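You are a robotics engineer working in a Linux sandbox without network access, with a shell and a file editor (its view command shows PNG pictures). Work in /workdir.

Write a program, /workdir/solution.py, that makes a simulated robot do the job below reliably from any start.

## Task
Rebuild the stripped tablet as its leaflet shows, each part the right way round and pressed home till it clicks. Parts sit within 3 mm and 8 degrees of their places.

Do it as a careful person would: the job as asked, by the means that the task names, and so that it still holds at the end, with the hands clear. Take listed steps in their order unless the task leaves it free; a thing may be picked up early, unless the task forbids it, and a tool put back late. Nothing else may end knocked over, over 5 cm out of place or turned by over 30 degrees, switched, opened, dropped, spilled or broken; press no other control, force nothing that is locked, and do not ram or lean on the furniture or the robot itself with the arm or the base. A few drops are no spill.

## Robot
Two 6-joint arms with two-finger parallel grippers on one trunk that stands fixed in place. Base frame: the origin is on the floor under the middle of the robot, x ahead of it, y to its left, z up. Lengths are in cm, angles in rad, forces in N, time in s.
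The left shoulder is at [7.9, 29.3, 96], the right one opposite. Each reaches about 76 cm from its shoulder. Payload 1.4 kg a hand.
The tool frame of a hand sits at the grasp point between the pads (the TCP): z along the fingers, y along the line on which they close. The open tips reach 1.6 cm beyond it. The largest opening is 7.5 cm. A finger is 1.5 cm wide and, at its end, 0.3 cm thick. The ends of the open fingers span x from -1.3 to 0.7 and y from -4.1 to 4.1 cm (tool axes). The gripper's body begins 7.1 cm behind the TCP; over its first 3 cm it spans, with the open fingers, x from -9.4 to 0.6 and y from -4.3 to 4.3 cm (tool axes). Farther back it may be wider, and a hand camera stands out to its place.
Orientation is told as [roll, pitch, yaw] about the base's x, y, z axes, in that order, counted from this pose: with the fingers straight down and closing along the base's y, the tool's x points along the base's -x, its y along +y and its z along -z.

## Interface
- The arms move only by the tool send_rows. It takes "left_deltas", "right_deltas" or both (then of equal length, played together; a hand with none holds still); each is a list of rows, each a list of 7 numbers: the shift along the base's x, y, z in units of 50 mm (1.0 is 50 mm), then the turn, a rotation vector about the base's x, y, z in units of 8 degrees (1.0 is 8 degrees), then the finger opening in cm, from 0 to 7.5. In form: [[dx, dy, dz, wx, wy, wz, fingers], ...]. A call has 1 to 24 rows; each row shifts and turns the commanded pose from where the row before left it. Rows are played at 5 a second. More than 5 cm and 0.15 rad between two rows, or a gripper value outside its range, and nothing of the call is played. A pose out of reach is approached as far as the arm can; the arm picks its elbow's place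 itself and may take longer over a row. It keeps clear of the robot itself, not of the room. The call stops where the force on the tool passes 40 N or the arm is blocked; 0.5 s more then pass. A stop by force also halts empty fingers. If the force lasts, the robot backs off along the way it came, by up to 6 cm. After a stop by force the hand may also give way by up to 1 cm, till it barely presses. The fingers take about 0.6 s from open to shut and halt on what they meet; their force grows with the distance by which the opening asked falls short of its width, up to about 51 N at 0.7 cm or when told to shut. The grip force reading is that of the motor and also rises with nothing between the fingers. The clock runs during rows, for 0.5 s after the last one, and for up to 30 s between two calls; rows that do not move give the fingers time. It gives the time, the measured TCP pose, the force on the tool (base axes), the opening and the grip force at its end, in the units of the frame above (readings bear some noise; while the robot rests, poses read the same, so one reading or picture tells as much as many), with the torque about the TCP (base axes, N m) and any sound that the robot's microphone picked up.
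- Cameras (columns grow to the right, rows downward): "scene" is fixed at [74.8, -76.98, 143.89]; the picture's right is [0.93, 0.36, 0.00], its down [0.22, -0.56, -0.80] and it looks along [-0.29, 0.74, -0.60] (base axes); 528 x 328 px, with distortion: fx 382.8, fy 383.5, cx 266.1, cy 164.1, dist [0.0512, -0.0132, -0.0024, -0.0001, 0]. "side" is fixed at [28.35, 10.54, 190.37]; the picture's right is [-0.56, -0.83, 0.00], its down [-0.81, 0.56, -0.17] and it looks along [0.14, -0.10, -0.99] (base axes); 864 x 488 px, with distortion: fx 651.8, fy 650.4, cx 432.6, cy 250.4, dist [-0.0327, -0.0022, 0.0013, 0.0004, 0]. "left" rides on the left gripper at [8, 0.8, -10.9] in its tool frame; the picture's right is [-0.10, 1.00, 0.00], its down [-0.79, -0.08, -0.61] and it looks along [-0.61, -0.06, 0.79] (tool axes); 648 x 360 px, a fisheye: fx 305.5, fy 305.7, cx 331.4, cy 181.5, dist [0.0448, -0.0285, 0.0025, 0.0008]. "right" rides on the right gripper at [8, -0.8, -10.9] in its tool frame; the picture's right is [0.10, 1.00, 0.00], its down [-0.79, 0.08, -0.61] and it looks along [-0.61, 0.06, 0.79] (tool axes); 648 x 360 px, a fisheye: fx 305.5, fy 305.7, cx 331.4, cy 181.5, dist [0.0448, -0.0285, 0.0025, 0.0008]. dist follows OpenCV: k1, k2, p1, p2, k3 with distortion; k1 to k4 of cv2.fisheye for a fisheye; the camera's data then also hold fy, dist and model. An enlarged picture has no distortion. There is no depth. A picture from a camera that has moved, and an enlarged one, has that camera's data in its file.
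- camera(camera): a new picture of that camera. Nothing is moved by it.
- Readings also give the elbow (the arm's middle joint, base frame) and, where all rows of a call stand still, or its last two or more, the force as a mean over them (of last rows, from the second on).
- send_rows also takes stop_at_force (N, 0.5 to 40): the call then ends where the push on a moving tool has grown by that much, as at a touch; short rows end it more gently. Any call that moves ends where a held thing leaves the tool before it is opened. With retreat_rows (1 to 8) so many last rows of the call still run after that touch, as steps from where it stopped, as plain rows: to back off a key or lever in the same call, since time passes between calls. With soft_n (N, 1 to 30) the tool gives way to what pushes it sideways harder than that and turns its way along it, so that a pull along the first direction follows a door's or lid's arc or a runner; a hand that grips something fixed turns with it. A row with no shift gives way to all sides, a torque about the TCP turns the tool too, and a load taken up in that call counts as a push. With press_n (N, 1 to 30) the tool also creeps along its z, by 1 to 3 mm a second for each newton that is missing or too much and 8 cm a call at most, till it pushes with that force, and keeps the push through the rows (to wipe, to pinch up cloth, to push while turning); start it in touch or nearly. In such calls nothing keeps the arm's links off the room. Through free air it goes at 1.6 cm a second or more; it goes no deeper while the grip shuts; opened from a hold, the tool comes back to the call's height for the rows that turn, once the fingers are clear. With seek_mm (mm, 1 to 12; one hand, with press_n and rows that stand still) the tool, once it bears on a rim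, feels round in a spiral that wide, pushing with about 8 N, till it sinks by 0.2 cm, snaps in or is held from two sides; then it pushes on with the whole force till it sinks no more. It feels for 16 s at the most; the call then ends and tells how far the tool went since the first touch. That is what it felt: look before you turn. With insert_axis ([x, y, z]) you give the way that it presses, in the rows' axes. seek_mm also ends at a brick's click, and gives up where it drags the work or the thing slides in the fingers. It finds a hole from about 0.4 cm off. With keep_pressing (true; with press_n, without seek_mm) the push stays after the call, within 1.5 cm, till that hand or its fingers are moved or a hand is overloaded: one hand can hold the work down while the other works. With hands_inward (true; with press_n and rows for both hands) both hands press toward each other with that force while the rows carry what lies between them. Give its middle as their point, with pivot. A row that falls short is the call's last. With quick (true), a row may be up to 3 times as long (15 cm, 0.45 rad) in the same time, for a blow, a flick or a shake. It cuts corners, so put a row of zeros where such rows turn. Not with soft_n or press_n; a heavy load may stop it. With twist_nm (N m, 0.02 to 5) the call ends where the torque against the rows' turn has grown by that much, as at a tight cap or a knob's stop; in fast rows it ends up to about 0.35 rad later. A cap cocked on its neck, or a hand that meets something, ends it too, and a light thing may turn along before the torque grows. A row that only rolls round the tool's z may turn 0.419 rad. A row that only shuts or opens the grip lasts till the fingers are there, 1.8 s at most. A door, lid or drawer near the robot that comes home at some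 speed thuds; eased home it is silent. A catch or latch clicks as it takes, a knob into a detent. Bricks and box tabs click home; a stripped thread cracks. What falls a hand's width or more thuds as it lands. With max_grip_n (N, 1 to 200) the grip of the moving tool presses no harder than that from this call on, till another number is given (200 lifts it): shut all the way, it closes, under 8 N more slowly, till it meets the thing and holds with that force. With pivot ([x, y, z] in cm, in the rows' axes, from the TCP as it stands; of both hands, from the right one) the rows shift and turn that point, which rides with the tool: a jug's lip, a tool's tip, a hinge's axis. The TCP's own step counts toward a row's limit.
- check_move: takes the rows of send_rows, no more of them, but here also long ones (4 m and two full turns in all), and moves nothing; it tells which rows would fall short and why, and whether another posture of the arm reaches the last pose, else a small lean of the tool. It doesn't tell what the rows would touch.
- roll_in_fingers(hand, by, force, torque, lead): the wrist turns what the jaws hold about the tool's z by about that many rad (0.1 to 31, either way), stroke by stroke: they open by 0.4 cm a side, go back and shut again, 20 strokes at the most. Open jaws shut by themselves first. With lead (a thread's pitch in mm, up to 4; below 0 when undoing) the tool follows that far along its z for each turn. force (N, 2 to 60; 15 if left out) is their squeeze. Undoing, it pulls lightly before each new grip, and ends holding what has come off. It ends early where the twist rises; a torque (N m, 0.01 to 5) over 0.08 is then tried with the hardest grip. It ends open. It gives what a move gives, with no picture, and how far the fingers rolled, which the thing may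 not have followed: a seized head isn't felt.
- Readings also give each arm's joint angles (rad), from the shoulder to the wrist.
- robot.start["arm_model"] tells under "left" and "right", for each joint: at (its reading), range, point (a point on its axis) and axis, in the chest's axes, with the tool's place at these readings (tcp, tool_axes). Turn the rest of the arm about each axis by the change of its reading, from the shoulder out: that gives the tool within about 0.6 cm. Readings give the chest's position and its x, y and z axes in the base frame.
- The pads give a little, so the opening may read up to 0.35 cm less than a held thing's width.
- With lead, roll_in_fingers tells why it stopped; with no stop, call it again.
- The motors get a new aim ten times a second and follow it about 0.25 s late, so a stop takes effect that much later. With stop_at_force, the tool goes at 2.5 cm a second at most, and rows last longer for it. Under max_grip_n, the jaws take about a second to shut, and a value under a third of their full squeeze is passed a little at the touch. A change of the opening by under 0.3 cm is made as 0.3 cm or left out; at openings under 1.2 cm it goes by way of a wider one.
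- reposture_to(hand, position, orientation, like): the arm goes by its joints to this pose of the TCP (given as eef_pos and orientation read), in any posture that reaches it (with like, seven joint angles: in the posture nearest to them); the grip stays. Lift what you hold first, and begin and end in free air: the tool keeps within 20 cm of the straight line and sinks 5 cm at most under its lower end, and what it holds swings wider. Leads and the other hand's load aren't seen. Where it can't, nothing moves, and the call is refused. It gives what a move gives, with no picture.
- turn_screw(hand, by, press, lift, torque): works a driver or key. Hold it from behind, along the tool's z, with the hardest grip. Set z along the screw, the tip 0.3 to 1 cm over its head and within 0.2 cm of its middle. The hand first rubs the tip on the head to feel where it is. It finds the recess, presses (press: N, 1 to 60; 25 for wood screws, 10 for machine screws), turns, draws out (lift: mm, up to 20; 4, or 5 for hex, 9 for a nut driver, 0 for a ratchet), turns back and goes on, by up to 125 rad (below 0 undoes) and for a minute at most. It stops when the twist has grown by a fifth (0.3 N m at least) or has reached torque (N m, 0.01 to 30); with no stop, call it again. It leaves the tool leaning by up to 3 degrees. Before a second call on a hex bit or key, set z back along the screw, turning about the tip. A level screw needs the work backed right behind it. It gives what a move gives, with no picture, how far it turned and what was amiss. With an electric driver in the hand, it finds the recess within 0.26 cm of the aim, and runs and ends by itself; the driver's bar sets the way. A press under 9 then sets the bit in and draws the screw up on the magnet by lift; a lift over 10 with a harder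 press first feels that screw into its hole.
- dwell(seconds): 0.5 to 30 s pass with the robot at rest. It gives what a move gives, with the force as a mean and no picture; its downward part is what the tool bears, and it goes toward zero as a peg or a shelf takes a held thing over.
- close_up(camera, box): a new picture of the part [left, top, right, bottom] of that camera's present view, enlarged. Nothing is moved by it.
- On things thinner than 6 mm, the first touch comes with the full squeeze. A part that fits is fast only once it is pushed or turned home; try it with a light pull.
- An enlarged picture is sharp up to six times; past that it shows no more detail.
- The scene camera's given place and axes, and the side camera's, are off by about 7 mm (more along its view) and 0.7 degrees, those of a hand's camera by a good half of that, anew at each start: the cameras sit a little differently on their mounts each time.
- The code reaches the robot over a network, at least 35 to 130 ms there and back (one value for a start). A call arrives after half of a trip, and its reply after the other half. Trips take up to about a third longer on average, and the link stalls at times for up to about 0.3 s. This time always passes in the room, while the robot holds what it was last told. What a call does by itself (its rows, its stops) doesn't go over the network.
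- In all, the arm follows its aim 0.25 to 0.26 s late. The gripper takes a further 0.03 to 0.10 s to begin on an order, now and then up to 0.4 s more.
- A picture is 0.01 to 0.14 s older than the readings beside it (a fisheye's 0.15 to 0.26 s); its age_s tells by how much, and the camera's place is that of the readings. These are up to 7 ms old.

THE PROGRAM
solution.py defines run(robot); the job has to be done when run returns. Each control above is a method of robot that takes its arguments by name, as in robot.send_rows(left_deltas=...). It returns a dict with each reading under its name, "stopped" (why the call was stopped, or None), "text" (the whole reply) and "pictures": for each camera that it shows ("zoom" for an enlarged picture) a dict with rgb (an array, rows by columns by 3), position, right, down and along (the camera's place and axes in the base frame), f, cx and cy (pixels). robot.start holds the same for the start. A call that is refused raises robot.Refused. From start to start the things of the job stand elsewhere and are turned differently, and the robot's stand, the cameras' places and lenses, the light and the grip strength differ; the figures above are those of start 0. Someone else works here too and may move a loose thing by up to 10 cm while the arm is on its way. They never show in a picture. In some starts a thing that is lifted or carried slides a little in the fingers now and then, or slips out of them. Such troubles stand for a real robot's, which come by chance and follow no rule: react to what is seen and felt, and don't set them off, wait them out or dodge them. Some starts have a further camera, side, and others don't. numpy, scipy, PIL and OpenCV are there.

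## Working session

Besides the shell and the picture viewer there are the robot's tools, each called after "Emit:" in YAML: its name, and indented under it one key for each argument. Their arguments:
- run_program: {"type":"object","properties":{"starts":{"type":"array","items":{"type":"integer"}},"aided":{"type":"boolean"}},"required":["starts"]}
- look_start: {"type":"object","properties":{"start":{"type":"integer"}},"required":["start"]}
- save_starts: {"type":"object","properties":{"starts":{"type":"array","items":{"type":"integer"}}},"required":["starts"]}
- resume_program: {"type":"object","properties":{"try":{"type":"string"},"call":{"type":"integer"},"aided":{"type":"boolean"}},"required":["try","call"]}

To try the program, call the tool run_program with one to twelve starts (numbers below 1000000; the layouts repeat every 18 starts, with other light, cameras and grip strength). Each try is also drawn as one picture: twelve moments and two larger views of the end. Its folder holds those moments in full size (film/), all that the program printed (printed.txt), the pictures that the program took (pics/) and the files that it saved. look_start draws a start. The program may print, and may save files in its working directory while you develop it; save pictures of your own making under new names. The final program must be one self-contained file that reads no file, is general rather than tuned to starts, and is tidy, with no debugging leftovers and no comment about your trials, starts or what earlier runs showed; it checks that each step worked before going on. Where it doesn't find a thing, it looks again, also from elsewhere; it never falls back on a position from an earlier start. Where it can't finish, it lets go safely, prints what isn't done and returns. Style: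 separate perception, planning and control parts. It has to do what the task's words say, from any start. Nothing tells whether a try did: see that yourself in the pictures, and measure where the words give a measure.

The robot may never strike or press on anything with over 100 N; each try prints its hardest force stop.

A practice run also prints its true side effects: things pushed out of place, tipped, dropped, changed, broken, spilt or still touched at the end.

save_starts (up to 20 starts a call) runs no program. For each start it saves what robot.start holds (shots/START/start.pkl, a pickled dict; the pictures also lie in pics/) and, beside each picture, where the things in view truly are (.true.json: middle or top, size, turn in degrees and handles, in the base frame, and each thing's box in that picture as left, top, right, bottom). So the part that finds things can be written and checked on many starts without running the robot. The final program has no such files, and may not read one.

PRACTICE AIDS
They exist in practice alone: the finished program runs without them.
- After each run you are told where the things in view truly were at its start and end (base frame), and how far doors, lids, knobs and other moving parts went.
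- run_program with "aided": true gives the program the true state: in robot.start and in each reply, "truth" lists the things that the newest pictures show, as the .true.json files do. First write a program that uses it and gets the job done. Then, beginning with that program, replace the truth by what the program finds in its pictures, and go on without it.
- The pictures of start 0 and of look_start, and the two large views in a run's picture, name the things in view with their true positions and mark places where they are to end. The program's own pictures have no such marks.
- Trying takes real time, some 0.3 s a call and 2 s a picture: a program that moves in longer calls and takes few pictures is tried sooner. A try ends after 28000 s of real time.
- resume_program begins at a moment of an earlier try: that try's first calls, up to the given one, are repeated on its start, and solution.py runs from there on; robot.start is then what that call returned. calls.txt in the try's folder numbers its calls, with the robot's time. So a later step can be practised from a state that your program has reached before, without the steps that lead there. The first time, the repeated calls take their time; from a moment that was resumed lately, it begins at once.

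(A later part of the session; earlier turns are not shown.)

```bash
cd /workdir && cat src/35_planner.py
```

```text
def leaning(yaw, pitch, spin=0.0):
    """The hand's axes with the fingers leaning by `pitch` towards the direction `yaw`."""
    return turn((0, 0, yaw)) @ turn((0, -pitch, 0)) @ DOWN @ turn((0, 0, spin))


def self_clearance(tool):
    """How far the hand's camera and the wrist stay from the robot's shoulders and platform."""
    x, y, z = apply(tool, CAMERA)
    return min(np.hypot(x - 6, abs(y) - 30) - 13, max(x - 20.5, z - 92), apply(tool, WRIST)[0] - 23)


Grip = namedtuple("Grip", "cost hand width")    # the hand's pose in the part's frame
Hold = namedtuple("Hold", "cost arm grip pose opening")     # a grip on a part at a pose
Poke = namedtuple("Poke", "cost arm hand tip")  # closed fingers; `tip` is their lowest point in the hand

CAMERA, WRIST = (8.0, 0, -10.9), (-4.4, 0, -16.6)       # in the tool's frame
FINGER_THICKNESS = 0.35
BULK = np.array([(x, side * y, z) for side in (-1, 1) for x, y, z in (
    (0.3, 4.3, -8.7), (-9.9, 4.3, -8.7), (2, 6.5, -12), (-6, 6.5, -12), (11.3, 2.5, -10.2), (11.3, 0.5, -10.2))])
BLADE = np.array([(x, 0, -depth) for depth in (0, 0.4, 1.0, 2.5)
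                  for x in np.linspace(0, -FINGER_END - 1.02 * depth, 4)])


def fingertips(hand, opening):
    """Points along the ends of both fingers."""
    return apply(hand, np.vstack([BLADE[:4] + (0, side * (opening / 2 + 0.2), 0) for side in (-1, 1)]))


def grips(kind):
    """Every way of taking a part from above, the handiest first."""
    handling = HANDLING[kind]
    size = handling.size or MODELS[kind].size[:2]
    found = []
    for quarter, degrees in itertools.product(range(4), (0, 10, 20, 28, 34, 38, -10, -20, -30)):
        length, width = size[quarter % 2], size[1 - quarter % 2]
        if width > OPEN - 1:
            continue
        pitch, yaw = np.radians(degrees), quarter * np.pi / 2
        back = np.interp(degrees, (-30, -20, 0, 10, 20, 35), (0.9, 0.85, 0.5, 0.4, 0.25, 0.08))
        height = handling.tips + FINGER_END * max(0, -np.sin(pitch))
        for offset in (length / 2 - 1) * np.array((0, -0.5, 0.5, -1, 1) if length > 3.4 else (0,)):
            cost = np.interp(degrees, (-30, -10, 0, 10, 20, 28, 38), (4.0, 1.0, 0.1, 0, 0.4, 1.5, 6.0))
            cost += 0.35 * abs(offset) + 0.5 * (width > length + 1)
            hand = pose(turn((0, 0, yaw)) @ (offset - back, 0, height), leaning(yaw, pitch))
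            found.append(Grip(cost, hand, width))
    return sorted(found, key=lambda grip: grip.cost)


class Planner:
    """Chooses hands, grips and resting places by what they cost in reach and room."""

    HANDOVER = 4.0      # the cost of laying a part down on the way

    def __init__(self, scene, arms):
        self.scene, self.arms = scene, arms
        self.berth = None       # where the shell is to lie while it is worked on
        self.snags = []         # arms and hand poses with which the present step has gone wrong

    def stretch(self, point):
        """How far a point is from the nearer shoulder, as seen from above."""
        return min(np.linalg.norm(point[:2] - arm.chain.points[0, :2]) for arm in self.arms)

    def choose_berth(self):
        """Have the shell drawn nearer if its far seats are at the end of the arms' reach."""
        excess = self.stretch(apply(self.scene.mat, (0, 6, 0))) - 52
        self.berth = self.scene.mat @ flat(0, -min(excess, 9.0) if excess > 2 else 0)

    def on_berth(self, model, T):
        """Whether a model at a pose lies in the shell's way to its berth."""
        corners = apply(inv(self.berth) @ T, model.corners)[:, :2]
        return ((corners.min(0) < (12.8, 8)) & (corners.max(0) > (-12.8, -9))).all()

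    def stance(self, arm, hand, anchor, skip=()):
        """What it costs an arm to hold its hand at a pose; None if it can't."""
        if arm.chain.inverse(hand @ inv(HAND))[1] < -3:
            return None
        tool = arm.belief.tool(hand, anchor, 1)
        q, room = arm.chain.inverse(tool)
        if room < 0.55 or arm.chain.inverse(lifted(tool, 5))[1] < 0.3 or self_clearance(tool) < 0:
            return None
        bulk = apply(hand, BULK)
        if (bulk[:, 2] - self.scene.ground(bulk, skip)).min() < 0.35:
            return None
        snags = sum(other is arm and apart(T, hand) < 2.5 and angle_between(T, hand) < 0.3 for other, T in self.snags)
        return (1.2 * max(0, 2.5 - room) + 4 * max(0, 1.5 - room) + 2 * max(0, abs(q[4] - np.pi / 2) - 0.6)
                + 0.15 * abs(q[5]) + 1.5 * snags)

    def finger_room(self, thing, hand, width, floor):
        """How far each finger can stand off a part before it meets something that rises above its floor."""
        offsets = np.arange(0.06, 1.7, 0.12)
        points = np.array([BLADE + (0, side * (width / 2 + offset), 0) for offset in offsets for side in (-1, 1)])
        points = apply(hand, points.reshape(-1, 3))
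        ground = self.scene.ground(points, [thing])
        depth = np.where(ground > floor + 0.03, ground - points[:, 2], 0).reshape(len(offsets), -1).max(1)
        return np.r_[offsets[depth > 0.1], 1.8][0] - 0.06 - FINGER_THICKNESS

    def hold(self, arm, thing, grip, T, anchor, picking):
        """The hold of a grip on a thing at the pose T; None if the arm can't get there."""
        cost = self.stance(arm, T @ grip.hand, anchor, [thing])
        if cost is None:
            return None
        floor = T[2, 3] if tilt_of(T) < 0.6 else apply(T, thing.model.skin)[:, 2].min()
        room = self.finger_room(thing, T @ grip.hand, grip.width, floor + 0.1 * (picking and not thing.firm))
        gap = np.clip(room - 0.2, 0.3, 1.0) if picking else 0.25
        cost += 2 * max(0, (0.9 if picking else 0.6) - room) + 25 * max(0, (0.35 if picking else 0.2) - room)
        return Hold(cost, arm, grip, T, min(OPEN, grip.width + 2 * gap))

    def holds(self, thing, T, anchor, picking, options=None):
        options = options or itertools.product(self.arms, grips(thing.kind))
        return [h for h in (self.hold(arm, thing, grip, T, anchor, picking) for arm, grip in options) if h]

    def landing(self, thing, start, goal, anchor):
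        """The best hold with which a grip ends at the goal. A part that is out of
        level reach is put down on its near edge and let fall flat."""
        options = []
        for roll in (0, 0.05, 0.1, 0.15, 0.2, 0.25, 0.3, 0.36):
            drop = start.grip.width * np.sin(roll)
            for side in (-1, 1) if roll else (1,):
                across = unit(start.grip.hand[:3, 1] * (1, 1, 0)) * side
                edge = pose(-across * start.grip.width / 2)
                T = goal @ edge @ pose(rot=turn(np.cross(across, (0, 0, roll)))) @ inv(edge)
                end = self.hold(start.arm, thing, start.grip, T, anchor, False)
                if end:
                    options.append(end._replace(cost=end.cost + 6 * drop + 12 * roll))
            if options and (not roll or len(options) > 2) or thing.kind != "main board":
                break
        return min(options, key=lambda h: h.cost, default=None)

    def resting_places(self, thing, off_shell, margin=0.7):
        """Level, free places to lay a thing down for a while, with their anchors."""
        shell, model, places = self.scene.bases["shell"], thing.model, []
        if thing.kind == "cover":
            for name, yaw in itertools.product(TRAYS, np.radians(np.arange(0, 360, 30))):
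                tray = self.scene.bases[name]
                T = tray.pose @ flat(0, 0, 0, yaw)
                places.append((levelled(T, self.scene.under(model, T, [thing]).max() - 0.7), tray.anchor))
            return places
        spots = [(x, y) for x in range(-24, 25, 4) for y in (-12.5, 12.5)]
        spots += [(x, y) for x in (-21, -17, 17, 21) for y in (-8, -4, 0, 4)]
        spots += [] if off_shell else [(x, -1.2) for x in (-4, 0, 4)]
        pending = apart(shell.pose, self.berth) > 2.5 and not any(t.fixed for t in self.scene.things)
        for (x, y), yaw in itertools.product(spots, np.radians(np.arange(0, 360, 45))):
            T = (self.berth if pending and off_shell else shell.pose) @ flat(x, y, 0, yaw)
            heights = self.scene.under(model, T, [thing], margin)
            if np.ptp(heights) < 0.05 and heights.min() > MAT_TOP - 0.05 and not (off_shell and heights.max() > MAT_TOP):
                places.append((levelled(T, heights.max()), self.scene.nearest_anchor(T)))
        return places

    def route(self, thing, goal, starts, aside=False):
        """The next leg of a thing's way to the goal as (one of the holds to start with, hold at
        its end, the end's anchor, whether that is the goal); None if no hand can take it."""
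        shell = self.scene.bases["shell"].anchor
        starts = sorted((s._replace(cost=s.cost + s.grip.cost) for s in starts), key=lambda h: h.cost)
        best, bound = None, np.inf
        for start in () if aside else starts:
            end = self.landing(thing, start, goal, shell) if start.cost < bound else None
            if end and start.cost + end.cost < bound:
                best, bound = (start, end, shell, True), start.cost + end.cost
        if not starts or bound < starts[0].cost + self.HANDOVER:
            return best
        lasts = [self.landing(thing, Hold(0, arm, grip, None, None), goal, shell)
                 for arm, grip in itertools.product(self.arms, grips(thing.kind))]
        lasts = sorted((h._replace(cost=h.cost + h.grip.cost) for h in lasts if h), key=lambda h: h.cost)
        for T, anchor in self.resting_places(thing, aside or thing.kind == "battery"):
            if not thing.holder and apart(T, thing.pose) < 3 and abs(wrap(yaw_of(T) - yaw_of(thing.pose))) < 0.4:
                continue
            onward = self.cheapest(thing, lasts, T, anchor, True, 20)
            rest = onward[0] if onward else 25 + 4 * abs(wrap(yaw_of(T) - yaw_of(goal))) + 0.2 * T[0, 3]
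            rest += self.HANDOVER + 0.03 * apart(T, goal)
            first = self.cheapest(thing, starts, T, anchor, False, bound - rest)
            if first:
                best, bound = (*first[1:], anchor, False), first[0] + rest
        return best

    def cheapest(self, thing, holds, T, anchor, picking, bound):
        """Of holds sorted by cost, the one whose grip also does best at T, as (cost, it, its hold at T)."""
        best = None
        for hold in holds:
            if hold.cost >= bound:
                break
            other = self.hold(hold.arm, thing, hold.grip, T, anchor, picking)
            if other and hold.cost + other.cost < bound:
                bound = hold.cost + other.cost
                best = bound, hold, other
        return best

    def rescues(self, thing):
        """Every hold on a toppled part that closes along one of its level edges."""
        T, model, holds = thing.pose, thing.model, []
        if thing.kind == "motor":
            T = T @ flat(0, 0, 0, np.arctan2(T[2, 1], T[2, 0]))
        floor = apply(T, model.skin)[:, 2].min()
        for k, side, degrees, arm in itertools.product((0, 1), (-1, 1), range(-40, 39, 13), self.arms):
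            across, along = side * T[:3, k], T[:3, 1 - k]
            if abs(across[2]) > 0.55 or model.size[k] > OPEN - 1:
                continue
            down = unit(np.cross(across, np.cross(across, (0, 0, 1))))
            R = np.c_[np.cross(across, down), across, down] @ turn((0, -np.radians(degrees), 0))
            tip = np.average(BLADE[:4], 0, np.exp(-BLADE[:4] @ R[2] / 0.1))
            for offset in (0, -1, 1)[:3 if model.size[1 - k] > 2.5 else 1]:
                spot = apply(T, model.middle) + along * offset * min(2.5, model.size[1 - k] / 2 - 0.6)
                spot[2] = max(spot[2] - 0.35, floor + 0.5 * abs(across[2]) * model.size[k])
                grip = Grip(4 * abs(across[2]) + (degrees / 45) ** 2, inv(thing.pose) @ pose(spot - R @ tip, R), model.size[k])
                holds.append(self.hold(arm, thing, grip, thing.pose, thing.anchor, True))
        return [hold._replace(cost=hold.cost + hold.grip.cost) for hold in holds if hold]

    def releases(self, thing, start):
        """The leans at which a held part, if let go, falls the right way up or at least onto its
        side, as (cost, lean, the hand's height over the ground)."""
        model, part = thing.model, inv(start.grip.hand)
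        across = np.argmax(np.abs(start.grip.hand[:2, 1]))
        tipping = np.arctan2(model.size[2], model.size[1 - across])     # on its side, it stands a lean of this much
        for pitch in np.radians(np.arange(-66, 79, 6)):
            R = pose(rot=leaning(0, pitch))
            lowest = apply(R @ part, model.skin)[:, 2].min()
            height = max(-lowest, 0.1 - apply(R, BLADE)[:, 2].min(), 1.2 - apply(R, BULK)[:, 2].min())
            tilt, fall = tilt_of(R @ part), height + lowest
            if tilt < np.pi / 2 - tipping - 0.25:
                yield 1.5 * tilt + 2 * fall, pitch, height
            elif abs(tilt - np.pi / 2) < tipping - 0.1 and tilt_of(thing.pose) > 2.2:
                yield 7 + 8 * fall, pitch, height

    def righting(self, thing):
        """How to turn a toppled part back, as (hold on it, the hand's pose to let it go at, anchor); None if there is no way."""
        plans = sorted(((start.cost + cost, start, pitch, height) for start in self.rescues(thing)
                        for cost, pitch, height in self.releases(thing, start)), key=lambda plan: plan[0])
        places = [(T, anchor) for T, anchor in self.resting_places(thing, True, 2.0)]
        places = list({tuple(T[:2, 3].round()): (T, anchor) for T, anchor in places}.values())
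        best, bound = None, np.inf
        for cost, start, pitch, height in plans[:40]:
            for (T, anchor), yaw in itertools.product(places, np.radians(np.arange(0, 360, 30))):
                hand = pose(T[:3, 3] + (0, 0, height), leaning(yaw, pitch))
                total = cost + 0.03 * apart(T, thing.pose) + 0.1 * max(0, self.stretch(T[:3, 3]) - 40)
                stance = self.stance(start.arm, hand, anchor, [thing]) if total < bound - 0.3 else None
                if stance is not None and total + stance < bound:
                    best, bound = (start, hand, anchor), total + stance
        return best

    def poke(self, thing, point, force, prefer=None, shift=(0, 0, 0)):
        """The best way to put closed fingers on a point of a thing, push down and then
        move by a shift; None if there is none."""
        options = []
        for arm, degrees, swing, spin in itertools.product(
                self.arms, (0, 10, 20, 28, 34, 40, 46, 52), (0, -0.4, 0.4), np.radians(np.arange(-90, 91, 30))):
            outward = point - arm.chain.points[0]
            R = leaning(np.arctan2(outward[1], outward[0]) + swing, np.radians(degrees), spin)
            ends = np.array([(x, y, 0) for x in (0, -FINGER_END) for y in (-0.33, 0.33)])
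            tip = np.average(ends, 0, np.exp(-ends @ R[2] / 0.05))
            hand = pose(point - R @ tip, R)
            cost = (degrees / 20) ** 2 + abs(swing) + 0.4 * abs(spin) + 0.04 * np.hypot(*outward[:2])
            options.append(Poke(cost + 1.5 * (arm is not prefer), arm, hand, tip))
        best = None
        for option in sorted(options, key=lambda o: o.cost):
            if best and option.cost >= best.cost:
                break
            cost = self.stance(option.arm, option.hand, thing.anchor)
            if cost is None or any(shift) and self.stance(option.arm, pose(shift) @ option.hand, thing.anchor) is None:
                continue
            chain = option.arm.chain
            q = chain.inverse(option.arm.belief.tool(option.hand, thing.anchor, 1))[0]
            aim = chain.forward(q - force * chain.lever(q, point)[2] / STIFFNESS)
            blade = apply(option.hand, np.vstack([BLADE + (0, y, 0) for y in (-0.5, 0.5)]))
            cost += option.cost + 10 * max(0, (self.scene.ground(blade, [thing]) - blade[:, 2]).max() + 0.05)
            cost += max(0, -self_clearance(aim)) + 5 * max(0, -chain.inverse(aim)[1])
            if best is None or cost < best.cost:
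                best = option._replace(cost=cost)
        return best

    def haul(self, thing):
        """The slide over free ground after which a thing is easiest to take, as (cost, shift)."""
        model, options = thing.model, [(np.inf, None)]
        floor = self.scene.under(model, thing.pose, [thing]).max()
        for angle in np.radians(np.arange(0, 360, 20)):
            for distance in np.arange(1.5, 16, 1.5):
                shift = distance * np.array([np.cos(angle), np.sin(angle), 0])
                T = pose(shift) @ thing.pose
                heights = self.scene.under(model, T, [thing], 0.2 * min(distance - 1.5, 2))
                if heights.max() > floor + 0.05 or heights.min() < min(floor, MAT_TOP) - 0.05 and shift[0] > -1 or T[0, 3] < self.berth[0, 3] - 4:
                    break
                T = levelled(T, np.percentile(heights, 72))
                starts = self.holds(thing, T, thing.anchor, True) if distance > 2 else []
                cost = min((h.cost + h.grip.cost for h in starts), default=0.5 * self.stretch(T[:3, 3]) - 10)
                fall = max(0, apply(thing.pose, model.skin)[:, 2].min() - T[2, 3])
                options.append((cost + 0.25 * distance + (2 if model.radius > 4 else 15) * fall, shift))
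        return min(options, key=lambda option: option[0])

    def post(self, eye):
        """A hand pose beside the shell from which it sees in under a cover that the other hand holds."""
        shell, side, options = self.scene.bases["shell"], np.sign(eye.chain.points[0, 1]), []
        for swing, degrees, distance in itertools.product((0.55, 0.3, 0, -0.3), (26, 18, 32), (36, 42)):
            R = leaning(yaw_of(shell.pose) + (swing if side > 0 else np.pi - swing), np.radians(degrees))
            hand = pose(apply(shell.pose, (-4 * side, 0, 0)) - R @ (eye.mount[:3, 3] + distance * SIGHT_LINE), R)
            cost = self.stance(eye, hand, shell.anchor)
            if cost is not None:
                options.append((cost - 2 * abs(swing) + abs(degrees - 26) / 8 + distance / 6, hand))
        if not options:
            raise Setback("nowhere to look from")
        return min(options, key=lambda option: option[0])[1]

    def vantage(self, point, anchor, distance, arms=None, normal=(0, 0, 0)):
        """An arm and a hand pose from which a point shows in the middle of the close view,
        and a face with the given normal shows broadly."""
        best = None
        for arm, degrees, yaw, extra in itertools.product(
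                arms or self.arms, (0, -12, 12, 24, 33), np.radians(np.arange(-120, 121, 20)), (0, 6, 12, 18, 26, 36)):
            R = leaning(yaw, np.radians(degrees))
            cost = (degrees / 14) ** 2 + extra / 5 - 14 * abs(R @ SIGHT_LINE @ normal)
            cost += 0.02 * np.linalg.norm(point[:2] - arm.chain.points[0, :2]) + 0.5 * arm.parked
            if best and cost >= best[0]:
                continue
            hand = pose(point - R @ (arm.mount[:3, 3] + (distance + extra) * SIGHT_LINE), R)
            stance = self.stance(arm, hand, anchor)
            if stance is not None and (best is None or cost + stance < best[0]):
                best = cost + stance, arm, hand
        return best and best[1:]
```

```bash
cd /workdir && cat src/40_arm.py
```

```text
# ============================================================================
# Control
# ============================================================================

PLAY = np.array([0.010, 0.028, 0.015, 0.019, 0.019, 0.014])     # how far a sliding joint trails its aim
BACKLASH = np.array([0.0027, 0, 0, 0, 0, 0])                    # how far a link may stay behind its motor
SHOULDER = np.eye(6)[1]                                         # the joint that raises and lowers the arm
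CLOSE_VIEW = [200, 10, 460, 200]                                # the fingertips and what lies round them


class Arm:
    """One arm, steered joint by joint so that each joint's friction can be made up for."""

    def __init__(self, robot, side):
        self.robot, self.side = robot, side
        self.chain = Chain(robot.start, side)
        self.belief = Belief(self.chain)
        self.q = None
        self.read(robot.start)
        self.command, self.aim, self.opening = self.tool, self.q, OPEN
        self.told_mount = inv(self.tool) @ Picture(robot.start["pictures"][side]).told
        self.mount = inv(HAND) @ self.told_mount
        self.play = np.array([PLAY, PLAY])      # going up, going down
        self.parked, self.clicks, self.pops = False, 0, 0

    # -- readings

    def read(self, reply):
        """Joint angles, sharpened by the finer reading of the tool's pose."""
        q, position, angles, self.width = (np.array(reply[f"{self.side}_{name}"], float)
                                           for name in ("joint angles", "eef_pos", "orientation", "width"))
        q, R = q[JOINTS], Rotation.from_euler("xyz", angles).as_matrix() @ DOWN
        now, scale = self.chain.forward(q), np.repeat([0.1, 1.0], 3)
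        error = np.r_[position - now[:3, 3], rotvec(R @ now[:3, :3].T)] * scale
        J = self.chain.jacobian(q) * scale[:, None]
        self.update(q + np.linalg.solve(J.T @ J + np.eye(6), J.T @ error))

    def update(self, q):
        self.q = q if self.q is None else np.clip(self.q, q - BACKLASH, q + BACKLASH)
        self.tool = self.chain.forward(self.q)

    def hand(self, anchor):
        return self.belief.hand(self.q, anchor)

    def camera(self, anchor):
        return self.hand(anchor) @ self.mount

    def picture(self, view=CLOSE_VIEW):
        picture = Picture(self.robot.close_up(camera=self.side, box=view)["pictures"]["zoom"])
        self.update(self.chain.solve(picture.told @ inv(self.told_mount)))
        hide_hand(picture, self.mount, self.width)
        return picture

    def lever(self, anchor, point):
        """Shift of a point (in the hand's frame) per radian of each joint."""
        wrist = apply(inv(self.chain.tool @ HAND), self.chain.wrist)
        reach = self.hand(anchor)[:3, :3] @ (point - wrist)
        return self.chain.lever(self.q, apply(self.tool @ HAND, wrist) + reach)

    # -- raw motion

    def play_rows(self, rows, **options):
        """Returns what cut the rows short, if anything did."""
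        try:
            reply = self.robot.send_rows(**{f"{self.side}_deltas": rows}, **options)
        except self.robot.Refused as refusal:
            return str(refusal)
        self.read(reply)
        lines = reply["text"].splitlines()
        sounds = [line for line in lines if line.startswith("heard")]
        self.clicks += sum("snap" in sound or "click" in sound for sound in sounds)
        self.pops += sum("pop" in sound for sound in sounds)
        [LOG("   HEARD", line) for line in lines if "heard" in line]  # DEV
        return reply["stopped"] or next((line for line in lines if "out of reach" in line), None)

    def send(self, aims, **options):
        """Play joint aims, one a row."""
        rows, stride = [], 2.95 if options.get("quick") else 0.98
        for aim in aims:
            T = self.chain.forward(aim)
            shift, spin = T[:3, 3] - self.command[:3, 3], rotvec(T[:3, :3] @ self.command[:3, :3].T)
            count = int(max(np.linalg.norm(shift) / 5, np.linalg.norm(spin) / 0.15) / stride) + 1
            rows += [(np.r_[shift / 5, np.degrees(spin) / 8] / count).tolist() + [self.opening]] * count
            self.command = T
        self.aim = aims[-1]
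        before = self.q  # DEV
        for first in range(0, len(rows), 24):
            trouble = self.play_rows(rows[first:first + 24], **options)
            if trouble:
                self.recover()
                raise Setback(trouble)
        MOTION(self, before, aims)  # DEV

    def recover(self):
        """After a stop the command is lost: draw back and set it anew."""
        for _ in range(3):
            outward = (self.tool[:3, 3] - self.chain.points[0]) * (1, 1, 0)
            away = unit(unit(outward) * np.clip((38 - np.linalg.norm(outward)) / 25, -0.6, 0.6) + (0, 0, 1))
            self.play_rows([[*(0.25 * away).tolist(), 0, 0, 0, self.opening]] * 4)
            if self.reposture(pose(away) @ self.tool):
                return
        self.command = self.tool

    def reposture(self, T):
        """Go to a tool pose in one swing; this also tells where the command stands."""
        angles = Rotation.from_matrix(T[:3, :3] @ DOWN).as_euler("xyz")
        try:
            reply = self.robot.reposture_to(hand=self.side, position=T[:3, 3].tolist(), orientation=angles.tolist(),
                                            like=np.insert(self.q, 2, 0).tolist())
        except self.robot.Refused:
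            return False
        self.read(reply)
        self.aim = self.chain.solve(T)
        self.command = self.chain.forward(self.aim)
        return not reply["stopped"]

    def synchronise(self):
        """Set the command anew: hard pushes and the other arm's stops shift it unannounced."""
        self.reposture(self.chain.forward(self.rest()))

    def fingers(self, opening, **options):
        """Open or shut the fingers, in a row of their own so that it lasts till they are there."""
        if np.abs(self.rest() - self.aim).max() > 0.003:
            self.relax()
        self.opening = float(np.clip(opening, 0, OPEN))
        self.send([self.aim], **options)

    # -- motion that makes up for friction

    def lead(self, direction):
        """How far the aim must run ahead of joints that are to move that way, or to stay."""
        return np.where(direction > 0, self.play[0], np.where(direction < 0, -self.play[1], (self.play[0] - self.play[1]) / 2))

    def rest(self):
        """The aim at which no joint is urged either way."""
        return self.q + self.lead(np.zeros(6))

    def follow(self, path, load=None):
        """Move through joint angles, one a row, and come to rest at the last.
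        `load` is added to the aims; without one the move also measures the friction."""
        path = np.array([self.q, *path])
        direction, aims, run = np.zeros(6), [], np.zeros(6)
        for k in range(1, len(path)):
            ahead = path[min(k + 2, len(path) - 1)] - path[k - 1]
            turning = np.where(np.abs(ahead) > 0.003, np.sign(ahead), direction)
            run = np.where(turning == direction, run, 0) + np.abs(path[k] - path[k - 1])
            direction = turning
            aims.append(path[k] + self.lead(direction) + (0 if load is None else load))
        self.send(aims + aims[-1:])
        if load is None:
            self.learn(direction * (run > 0.015))

    def learn(self, direction):
        """Take note of how far the joints that have just slid freely stay behind their aims."""
        lag = np.clip((self.aim - self.q) * direction, 0.2 * PLAY, 2.5 * PLAY)
        for row, way in enumerate((1, -1)):
            self.play[row] += np.where(direction == way, 0.35 * (lag - self.play[row]), 0)

    def line(self, start, end, pace):
        """Joint angles from start to end, eased, with the tool's height changing evenly
        and its camera clear of the robot."""
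        A, B = self.chain.forward(start), self.chain.forward(end)
        length = max(np.linalg.norm(B[:3, 3] - A[:3, 3]) / pace, np.abs(end - start).max() / 0.11)
        path = []
        for share in np.linspace(0, 1, int(1.25 * length) + 3)[1:-1]:
            share = 0.5 * share + 0.25 * (1 - np.cos(np.pi * share))
            T = self.chain.forward(start + share * (end - start))
            T[2, 3] = A[2, 3] + share * (B[2, 3] - A[2, 3])
            T[:2, 3] += unit(T[:2, 3] - self.chain.points[0, :2]) * max(0, -1 - self_clearance(T))
            path.append(self.chain.inverse(T)[0])
        return path + [end]

    def glide(self, goal, pace=1.5, load=None):
        self.follow(self.line(self.q, goal, pace), load)

    def travel(self, above, goal, pace=4.0):
        """Straight up to one posture and across to another."""
        rise = self.line(self.q, above, 2.0) if np.abs(above - self.q).max() > 0.004 else []
        self.follow(rise + self.line(above, goal, pace))

    def nudge(self, steps):
        """Turn stuck wrist joints by a few milliradians with short pulses."""
        if np.abs(steps).max() > 0.024:
            steps = steps * (np.abs(steps) > 0.008)
            return self.follow([self.q + steps / 2, self.q + steps])
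        way, count = np.sign(steps) * (np.abs(steps) > 0.0008), int(np.abs(steps).max() / 0.008) + 1
        self.send([self.q + self.lead(way) + way * (0.007 + 2.8 * np.abs(steps) / count), self.rest()] * count)

    def sink(self, depth, touching=False):
        """Lower the tool (or raise it) by the shoulder alone, while friction holds the other joints.
        Unless it may be touching something, it goes on till it has got there."""
        rate = -self.chain.jacobian(self.q)[2, 1]
        goal, way = self.q[1] + depth / rate, np.sign(depth / rate) * SHOULDER
        for _ in range(1 if touching else 4):
            start, run = self.q + self.lead(way), (goal - self.q[1]) * SHOULDER
            start += way * max(0, way @ (self.aim - start))
            before, count = self.q, int(abs(run[1] * rate) / 0.35) + 2
            self.send([start + run * min(1, k / count) for k in range(1, count + 2)])
            if not touching and way @ (self.q - before) > 0.004:
                self.learn(way)
            if (goal - self.q[1]) * way[1] * abs(rate) < 0.12 + 0.15 * abs(depth):
                break
        self.relax()

    def relax(self):
        """Take the urge off the joints, so that none slips on later."""
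        self.send([self.rest()])

    def ramp(self, aim, count):
        self.send([self.aim + (aim - self.aim) * min(1, k / count) for k in range(1, count + 2)])
```

```bash
cd /workdir && cat src/50_skills.py
```

```text
Tolerance = namedtuple("Tolerance", "along across height tilt yaw")     # across is the way the fingers close
WIDE_VIEW = [150, 0, 510, 220]
PARKING = 26, 48, 96            # x, distance from the middle, z


class Skills:
    """What the hands can do with a thing, each under the eye of their cameras."""

    def __init__(self, robot):
        self.scene = Scene()
        self.arms = [Arm(robot, side) for side in ("left", "right")]
        self.planner = Planner(self.scene, self.arms)
        self.errand = None      # the arm that set out last, and the hand's pose that it made for

    @property
    def shell(self):
        return self.scene.bases["shell"].anchor

    def other(self, arm):
        return self.arms[arm is self.arms[0]]

    # -- getting about

    def park(self, arm):
        x, y, z = PARKING
        y *= np.sign(arm.chain.points[0, 1])
        arm.synchronise()
        above = lifted(arm.tool, np.clip(86 - arm.tool[2, 3], 0, 8))
        arm.travel(arm.chain.solve(above), arm.chain.solve(pose((x, y, z), leaning(np.sign(y) * 0.7, 0))))
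        arm.parked = True

    def load(self, arm):
        return next((thing for thing in self.scene.things if thing.holder is arm), None)

    def cruising_height(self, arm, here, hand, anchor):
        """How high the fingertips must be for the hand and its load to pass over all between two poses."""
        load = self.load(arm)
        body = [BULK, *(BLADE + (0, side * (max(arm.width, arm.opening) / 2 + 0.5), 0) for side in (-1, 1))]
        body = np.vstack(body + ([apply(load.local, load.model.skin[::3])] if load else []))
        start, end = (arm.belief.joints(lifted(T, 3), anchor) for T in (here, hand))
        height = MAT_TOP + 1.0
        for q in np.linspace(start, end, int(np.abs(end - start).max() / 0.06 + apart(here, hand) / 3) + 2):
            T = arm.belief.hand(q, anchor)
            points = apply(T, body)
            height = max(height, T[2, 3] + (self.scene.ceiling(points, 2.2) - points[:, 2]).max())
        return height + (1.3 + 0.06 * load.model.radius if load else 2.5)

    def surface(self, arm, anchor):
        """Raise the fingertips over whatever lies between them."""
        tips = arm.hand(anchor)[None, :3, 3]
        depth = self.scene.ceiling(tips, 0.5)[0] + 0.3 - tips[0, 2]
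        if depth > 0:
            arm.sink(-depth - 0.4)

    def go(self, arm, hand, anchor, opening, alone=True):
        """Take the hand to a pose, low over whatever is on the way."""
        self.errand = arm, hand
        if alone and not self.other(arm).parked:
            self.park(self.other(arm))
        arm.synchronise()
        if abs(opening - arm.opening) > 0.3:
            self.surface(arm, anchor)
        arm.opening = opening
        here, arm.parked = arm.hand(anchor), False
        if apart(here, hand) > 2.5 or angle_between(here, hand) > 0.3:
            height = self.cruising_height(arm, here, hand, anchor)
            ends = [lifted(T, max(0, height - T[2, 3])) for T in (here, hand)]
            arm.travel(*(arm.belief.joints(T, anchor) for T in ends), 2.8 if self.load(arm) else 4.0)
            if hand[2, 3] > height - 0.3:
                return
        elif hand[2, 3] > here[2, 3] + 1:
            return arm.travel(*(arm.belief.joints(T, anchor) for T in (lifted(here, hand[2, 3] - here[2, 3]), hand)))
        self.glide(arm, hand, anchor)

    def glide(self, arm, hand, anchor):
        tool = arm.belief.tool(hand, anchor)
        if arm.chain.inverse(tool)[1] < 0.15:
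            raise Setback("out of reach")
        arm.glide(arm.chain.solve(tool))

    def servo(self, arm, anchor, look, target, point, tolerance, hover=0.0, tries=14):
        """Look and step till a point of the hand (in its own frame) is where target() wants it.
        With `hover` it ends that much higher, on the arc along which the shoulder will lower it."""
        gain, last = np.ones(6), np.zeros(6)
        for count in range(tries + 1):
            look()
            tool = arm.belief.tool(target(), anchor, q=arm.q)
            if arm.chain.inverse(tool)[1] < 0.15:
                raise Setback("out of reach")
            goal, lever = arm.chain.solve(tool), arm.lever(anchor, point)
            spin = arm.chain.jacobian(arm.q)[3:]
            if np.linalg.norm(np.r_[lever[:2], 8 * spin] @ (goal - arm.q)) > (2.8 if hover else 1.2):
                raise Setback("the work is not where it was")
            across = unit(arm.tool[:3, 1] * (1, 1, 0))
            weights = np.vstack([np.cross(across, (0, 0, 1)) @ lever / tolerance.along, across @ lever / tolerance.across,
                                 spin[:2] / tolerance.tilt, spin[2] / tolerance.yaw])
            if hover:
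                weights -= np.outer(weights[:, 1], lever[2] / lever[2, 1])
            error, excess = weights @ (goal - arm.q), lever[2] @ (arm.q - goal) - hover
            LOG("      servo", (error * (tolerance.along, tolerance.across, tolerance.tilt, tolerance.tilt, tolerance.yaw)).round(3), "z %.2f" % excess, "|e| %.1f" % np.linalg.norm(error))  # DEV
            level = abs(excess) < tolerance.height * (1 + 0.04 * count)
            if np.linalg.norm(error) < 1.2 + 0.05 * count and level or count == tries:
                return
            steps, wrist = np.zeros(6), weights[:, 3:]
            steps[3:] = np.linalg.solve(wrist.T @ wrist + 100 * np.eye(3), wrist.T @ error)
            if np.linalg.norm(error - weights @ steps) > 0.9 + 0.04 * count or abs(excess) > 1.5:
                goal[1] += hover / lever[2, 1]
                arm.glide(goal)
                gain, last = np.ones(6), np.zeros(6)
            elif not level:
                arm.sink(excess)
            else:
                stuck = (steps * last > 0) & (np.abs(steps) > 0.6 * np.abs(last))
                gain, last = np.where(stuck, np.minimum(1.6 * gain, 3.0), 1.0), steps
                arm.nudge(steps + np.clip((gain - 1) * steps, -0.005, 0.005))

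    # -- looking

    def observe(self, arm, thing, reach=3.0, sure=False):
        """Take a picture and update where a lying thing is, and the hand with it. Returns how well it showed.
        One that doesn't show is looked for, unless it is sure to be where it was."""
        picture = arm.picture()
        grounded = self.scene.sight(arm, picture, thing.anchor, [thing], reach)
        score, local, firm = self.scene.track(arm, picture, thing, grounded)
        if score < 0.6 and not sure:
            thing.lost = True
            found = self.scene.hunt(picture, arm.camera(thing.anchor), thing, thing.pose[:3, 3], 4.0, score < 0.45)
            if found and found[0][0] > max(0.55, score + 0.1):
                thing.rest(thing.anchor, found[0][1], False)
                score, local, firm = self.scene.track(arm, picture, thing, grounded)
            if score < 0.45:
                raise Setback(f"the {thing.kind} is not where it was")
        if score > 0.45:
            thing.local, thing.firm, thing.lost = local, firm, False
        return score

    def inspect(self, arm, thing):
        """Take a picture and update where the hand is, and a held thing in it."""
        self.check_grip(arm, thing)
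        picture = arm.picture()
        self.scene.sight(arm, picture, thing.anchor, reach=4.0 * (thing.kind != "cover"))
        result = self.scene.measure(arm, picture, thing, thing.grasped, (0.08, 0.08, 0.02, 0.02, 0.02, 0.04), 0.2)
        if result.score < 0.6 or misfit(thing.model, result.pose, thing.grasped) > 0.12:
            loose = self.scene.measure(arm, picture, thing, thing.grasped, (0.5, 0.5, 0.15, 0.15, 0.15, 0.1), 0.9)
            if loose.score > max(0.45, result.score + 0.03):
                LOG("   SLID", unstep(inv(thing.grasped) @ loose.pose))  # DEV
                result, thing.grasped = loose, loose.pose
        if result.score > 0.45:
            thing.local = result.pose

    def watch(self, arm, thing):
        """Update where the cover is, which hides the shell from the hand above it, by the other hand's view."""
        eye = self.other(arm)
        if eye.parked:
            self.go(eye, self.planner.post(eye), self.shell, OPEN, alone=False)
            eye.relax()
        picture = eye.picture()
        self.scene.sight(eye, picture, self.shell, reach=3.0)
        expected = inv(self.shell.pose) @ thing.pose
        result = max((self.scene.measure(eye, picture, thing, expected, (1, 1, 0.5, 0.05, 0.05, 0.05), slack)
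                      for slack in (0.4, 1.5)), key=lambda r: r.score)
        if result.score < 0.4:
            raise Setback(f"the {thing.kind} does not show")
        if thing.holder:
            noise = np.diag(np.repeat([0.01, 0.001], 3) ** 2)
            arm.belief.note(arm.q, self.shell, self.shell.pose @ result.pose @ inv(thing.local), noise)
        else:
            thing.local = result.pose
        LOG("   watch", unstep(result.pose), TRUTH(thing))  # DEV
        return result.score

    def check_grip(self, arm, thing):
        if arm.width < min(HANDLING[thing.kind].size or thing.model.size[:2]) - 0.55:
            thing.rest(thing.anchor, levelled(thing.pose, MAT_TOP), False)
            thing.lost = True
            raise Setback(f"the {thing.kind} is not in the fingers")

    def look_at(self, point, anchor, distance, view=CLOSE_VIEW, **choice):
        """Take a hand to where it sees a point. Returns the arm, its picture and whether the anchor showed."""
        vantage = self.planner.vantage(point, anchor, distance, **choice)
        if vantage is None:
            raise Setback("nowhere to look from")
        arm, hand = vantage
        self.go(arm, hand, anchor, OPEN)
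        picture = arm.picture(view)
        return arm, picture, self.scene.sight(arm, picture, anchor, reach=11.0)

    # -- handling

    def pick(self, hold, thing):
        """Close the fingers on a thing, and find how it sits in them."""
        arm, grip, anchor, model = hold.arm, hold.grip, thing.anchor, thing.model
        planned = hold.pose @ grip.hand
        hover, gap = thing.top - apply(planned, BLADE[:4])[:, 2].min() + 0.5, (hold.opening - grip.width) / 2
        middle = np.array([-FINGER_END / 2, 0, 0])

        def target():
            swing = turn((0, 0, yaw_of(thing.pose @ inv(hold.pose))))
            return pose(apply(thing.pose @ inv(hold.pose), planned[:3, 3]), swing @ planned[:3, :3])

        def look(reach=3.0):
            self.observe(arm, thing, reach)
            if misfit(model, thing.pose, hold.pose) > 2.0 or tilt_of(thing.pose @ inv(hold.pose)) > 0.22:
                raise Setback(f"the {thing.kind} has moved")

        self.go(arm, lifted(target(), hover + 3), anchor, hold.opening)
        look(11.0)
        now = self.planner.hold(arm, thing, grip, thing.pose, anchor, True)
        if now is None or now.cost > hold.cost + 3:
            raise Setback(f"the {thing.kind} can't be taken as planned")
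        self.glide(arm, lifted(target(), hover), anchor)
        tilt, along = min(0.06, 0.15 / grip.width), 0.12 if thing.kind == "motor" else 0.2
        self.servo(arm, anchor, look, target, middle, Tolerance(along, min(0.2, 0.4 * gap), 0.3, tilt, 0.04), hover)
        excess, tips = arm.hand(anchor)[2, 3] - target()[2, 3], fingertips(target(), hold.opening)
        if (self.scene.ground(tips, [thing]) - tips[:, 2]).max() > -0.08:
            arm.sink(excess + 0.35, True)     # a thin part on flat ground is taken with the tips on that ground
        else:
            arm.sink(excess)
            self.servo(arm, anchor, look, lambda: lifted(target(), -0.09), middle,
                       Tolerance(1.6 * along, 0.25, 0.2, 2 * tilt, 0.08), tries=5)
        self.close(arm, thing, hold)
        arm.sink(-0.9)
        self.check_grip(arm, thing)

    def close(self, arm, thing, hold):
        arm.fingers(0, max_grip_n=40 if thing.kind == "cover" else 22)
        try:
            if abs(arm.width - hold.grip.width + 0.1) > 0.4:
                raise Setback(f"the fingers missed the {thing.kind}")
            hand = arm.hand(thing.anchor)
            across = unit(hand[:3, 1] * (1, 1, 0))
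            centred = pose(across * (across @ (hand[:3, 3] - thing.pose[:3, 3]))) @ thing.pose
            thing.rest(thing.anchor, centred, thing.firm)
            self.observe(arm, thing, sure=True)
        except Setback:
            arm.fingers(hold.opening)
            arm.sink(-1.5)
            raise
        thing.local = thing.grasped = inv(arm.hand(thing.anchor)) @ thing.pose
        thing.holder = arm
        LOG("   closed w %.2f" % arm.width, "tips at", inv(thing.local)[:3, 3])  # DEV

    def place(self, hold, thing, anchor, allowed, watched=False):
        """Put a held thing down at the hold's pose, with no corner farther off than allowed."""
        arm, model = hold.arm, thing.model
        thing.anchor, floor = anchor, apply(hold.pose, model.corners)[:, 2].min()
        tips = fingertips(hold.pose @ inv(thing.local), arm.width)
        drop = np.clip((self.scene.ground(tips) - tips[:, 2]).max(), 0, 0.5)    # the fingertips land first by so much
        goal, hover = lifted(hold.pose, drop), 0.5 + 0.03 * model.radius
        tolerance = Tolerance(0.45 * allowed, 0.45 * allowed, 0.22, min(0.05, max(0.2, 0.4 * allowed) / model.radius),
                              0.4 * allowed / model.radius)

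        def target():
            return goal @ inv(thing.local)

        def gap():
            return apply(thing.pose, model.corners)[:, 2].min() - floor - drop

        def look():
            self.watch(arm, thing) if watched else self.inspect(arm, thing)

        if watched:
            self.inspect(arm, thing)
        doubt = arm.belief.doubt(arm.belief.joints(target(), anchor), anchor)[2]
        self.go(arm, lifted(target(), hover + (4.5 if watched else min(2.5, 1.2 + 3 * doubt))), anchor, 0.0)
        look()
        self.glide(arm, lifted(target(), hover), anchor)
        for attempt in range(5):
            self.servo(arm, anchor, look, target, thing.local[:3, 3], tolerance, hover)
            for _ in range(3):
                arm.sink(gap() + 0.13 + 1.5 * arm.belief.doubt(arm.q, anchor)[2], True)
                look()
                LOG("   landed", unstep(inv(goal) @ thing.pose), "gap %.2f drop %.2f" % (gap(), drop))  # DEV
                if gap() < 0.13:
                    break
            if misfit(model, thing.pose, goal) < allowed * (1 + 0.1 * attempt):
                break
            if attempt < 4:
                arm.sink(gap() - hover)
        T = levelled(thing.pose, floor)
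        arm.fingers(hold.opening)
        thing.rest(anchor, T, thing.kind != "cover")
        anchor.jolt(0.1)
        arm.sink(HANDLING[thing.kind].tips - model.high[2] - 0.9)
        self.watch(arm, thing) if watched else self.observe(arm, thing)
        LOG("   lies", unstep(inv(levelled(goal, floor)) @ thing.pose))  # DEV
        return arm

    def turn_back(self, thing, hold, hand, anchor):
        """Take a toppled part, turn the hand to a pose low over the mat and let it go there."""
        arm = hold.arm
        self.pick(hold, thing)
        thing.anchor = anchor
        self.go(arm, lifted(hand, 0.8), anchor, 0.0)
        arm.sink(1.0, True)
        self.check_grip(arm, thing)
        thing.rest(anchor, thing.pose, False)
        thing.lost = True
        arm.fingers(arm.width + 1.5)
        arm.sink(-2.5)

    def touch(self, poke, thing, point, look, precision):
        """Set closed fingers lightly on a point of a thing."""
        arm, anchor = poke.arm, thing.anchor
        offset = pose(-point()) @ poke.hand

        def target():
            return pose(point()) @ offset

        near = apart(arm.hand(anchor), target()) < 2.5
        if near:
            self.surface(arm, anchor)
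            arm.fingers(0)
        self.go(arm, lifted(target(), 0.8 if near else 3.0), anchor, 0.0)
        if not near:
            look()
            self.glide(arm, lifted(target(), 0.8), anchor)
        self.servo(arm, anchor, look, target, poke.tip, Tolerance(precision, precision, 0.45, 0.1, 0.2), 0.8)
        arm.sink(arm.hand(anchor)[2, 3] - target()[2, 3] + 0.35, True)
        return -arm.lever(anchor, poke.tip)[2] / STIFFNESS      # the aim's offset for each newton downwards

    def press(self, thing, spot, forces, prefer):
        """Push a thing down at a spot in short, ever firmer strokes till it clicks."""
        def point():
            return apply(thing.pose, (*spot, thing.model.height(np.array([spot], float))[0]))

        def look():
            self.scene.sight(poke.arm, poke.arm.picture(), thing.anchor, reach=3.0)

        poke = self.planner.poke(thing, point(), max(forces), prefer)
        if poke is None:
            raise Setback(f"the {thing.kind} is out of reach")
        arm, clicks = poke.arm, poke.arm.clicks
        newton = self.touch(poke, thing, point, look, min(0.3, 0.15 * thing.model.size[:2].min()))
        base = arm.q + arm.lead(SHOULDER)
        arm.ramp(base + 5 * newton, 2)
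        for force in forces:
            if arm.clicks > clicks:
                break
            aims = [base + share * newton for share in (0.5 * force, force, force, force, 0.5 * force, 5)]
            arm.send(aims, quick=True)
            LOG("   pushed", force, "lag %.1f" % np.linalg.norm(arm.chain.forward(aims[1])[:3, 3] - arm.tool[:3, 3]), "tip", apply(inv(thing.pose) @ arm.hand(thing.anchor), poke.tip))  # DEV
        arm.ramp(arm.rest(), 2)
        arm.sink(-1.2)
        thing.anchor.jolt(0.4)
        return arm

    def slide(self, thing, spots, shift, force, look):
        """Move a thing along under a fingertip, set on the handiest of some spots.
        Returns the arm and how far the fingertip went."""
        spots = np.c_[spots, thing.model.height(np.array(spots, float))]
        pokes = [(self.planner.poke(thing, apply(thing.pose, spot), force, shift=shift), spot) for spot in spots]
        if not any(poke for poke, _ in pokes):
            raise Setback(f"the {thing.kind} is out of reach")
        poke, spot = min(pokes, key=lambda item: item[0].cost if item[0] else np.inf)
        arm, anchor = poke.arm, thing.anchor
        LOG("   slide", thing.kind, arm.side, "spot", spot, "shift", shift, "pitch %.0f" % np.degrees(tilt_of(poke.hand @ pose(rot=DOWN))))  # DEV
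        newton = self.touch(poke, thing, lambda: apply(thing.pose, spot), lambda: look(arm), 0.35)
        start = arm.hand(anchor)
        goal = arm.belief.joints(pose(shift) @ start, anchor)
        drag = 0.5 * unit(shift) @ arm.lever(anchor, poke.tip) / STIFFNESS      # against the friction on the ground
        arm.ramp(arm.q + arm.lead(SHOULDER) + force * newton, 3)
        arm.glide(goal, 0.6, force * (newton + drag))
        for _ in range(3):
            went = (apply(arm.hand(anchor), poke.tip) - apply(start, poke.tip))
            LOG("   went", went, "hand turned", rotvec(arm.hand(anchor)[:3, :3] @ start[:3, :3].T), "lag", arm.aim - arm.q)  # DEV
            if np.linalg.norm(shift - went) < 0.8:
                break
            arm.ramp(arm.aim + goal - arm.q, 4)
        went = (apply(arm.hand(anchor), poke.tip) - apply(start, poke.tip)) * (1, 1, 0)
        arm.ramp(arm.rest(), 2)
        arm.sink(-2.0)
        return arm, went

    def drag(self, thing, shift):
        """Slide a loose thing to where it can be taken."""
        spots = np.array(list(itertools.product((-1, 0, 1), repeat=2))) * np.maximum(thing.model.size[:2] / 2 - 1.3, 0)
        arm, went = self.slide(thing, np.unique(spots, axis=0), shift, 6, lambda arm: self.observe(arm, thing))
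        thing.rest(thing.anchor, pose(went) @ thing.pose, False)
        thing.drags += 1
        self.observe(arm, thing)
        LOG("   dragged to", thing.pose[:3, 3], "yaw %.0f tilt %.0f" % (np.degrees(yaw_of(thing.pose)), np.degrees(tilt_of(thing.pose))))  # DEV
```

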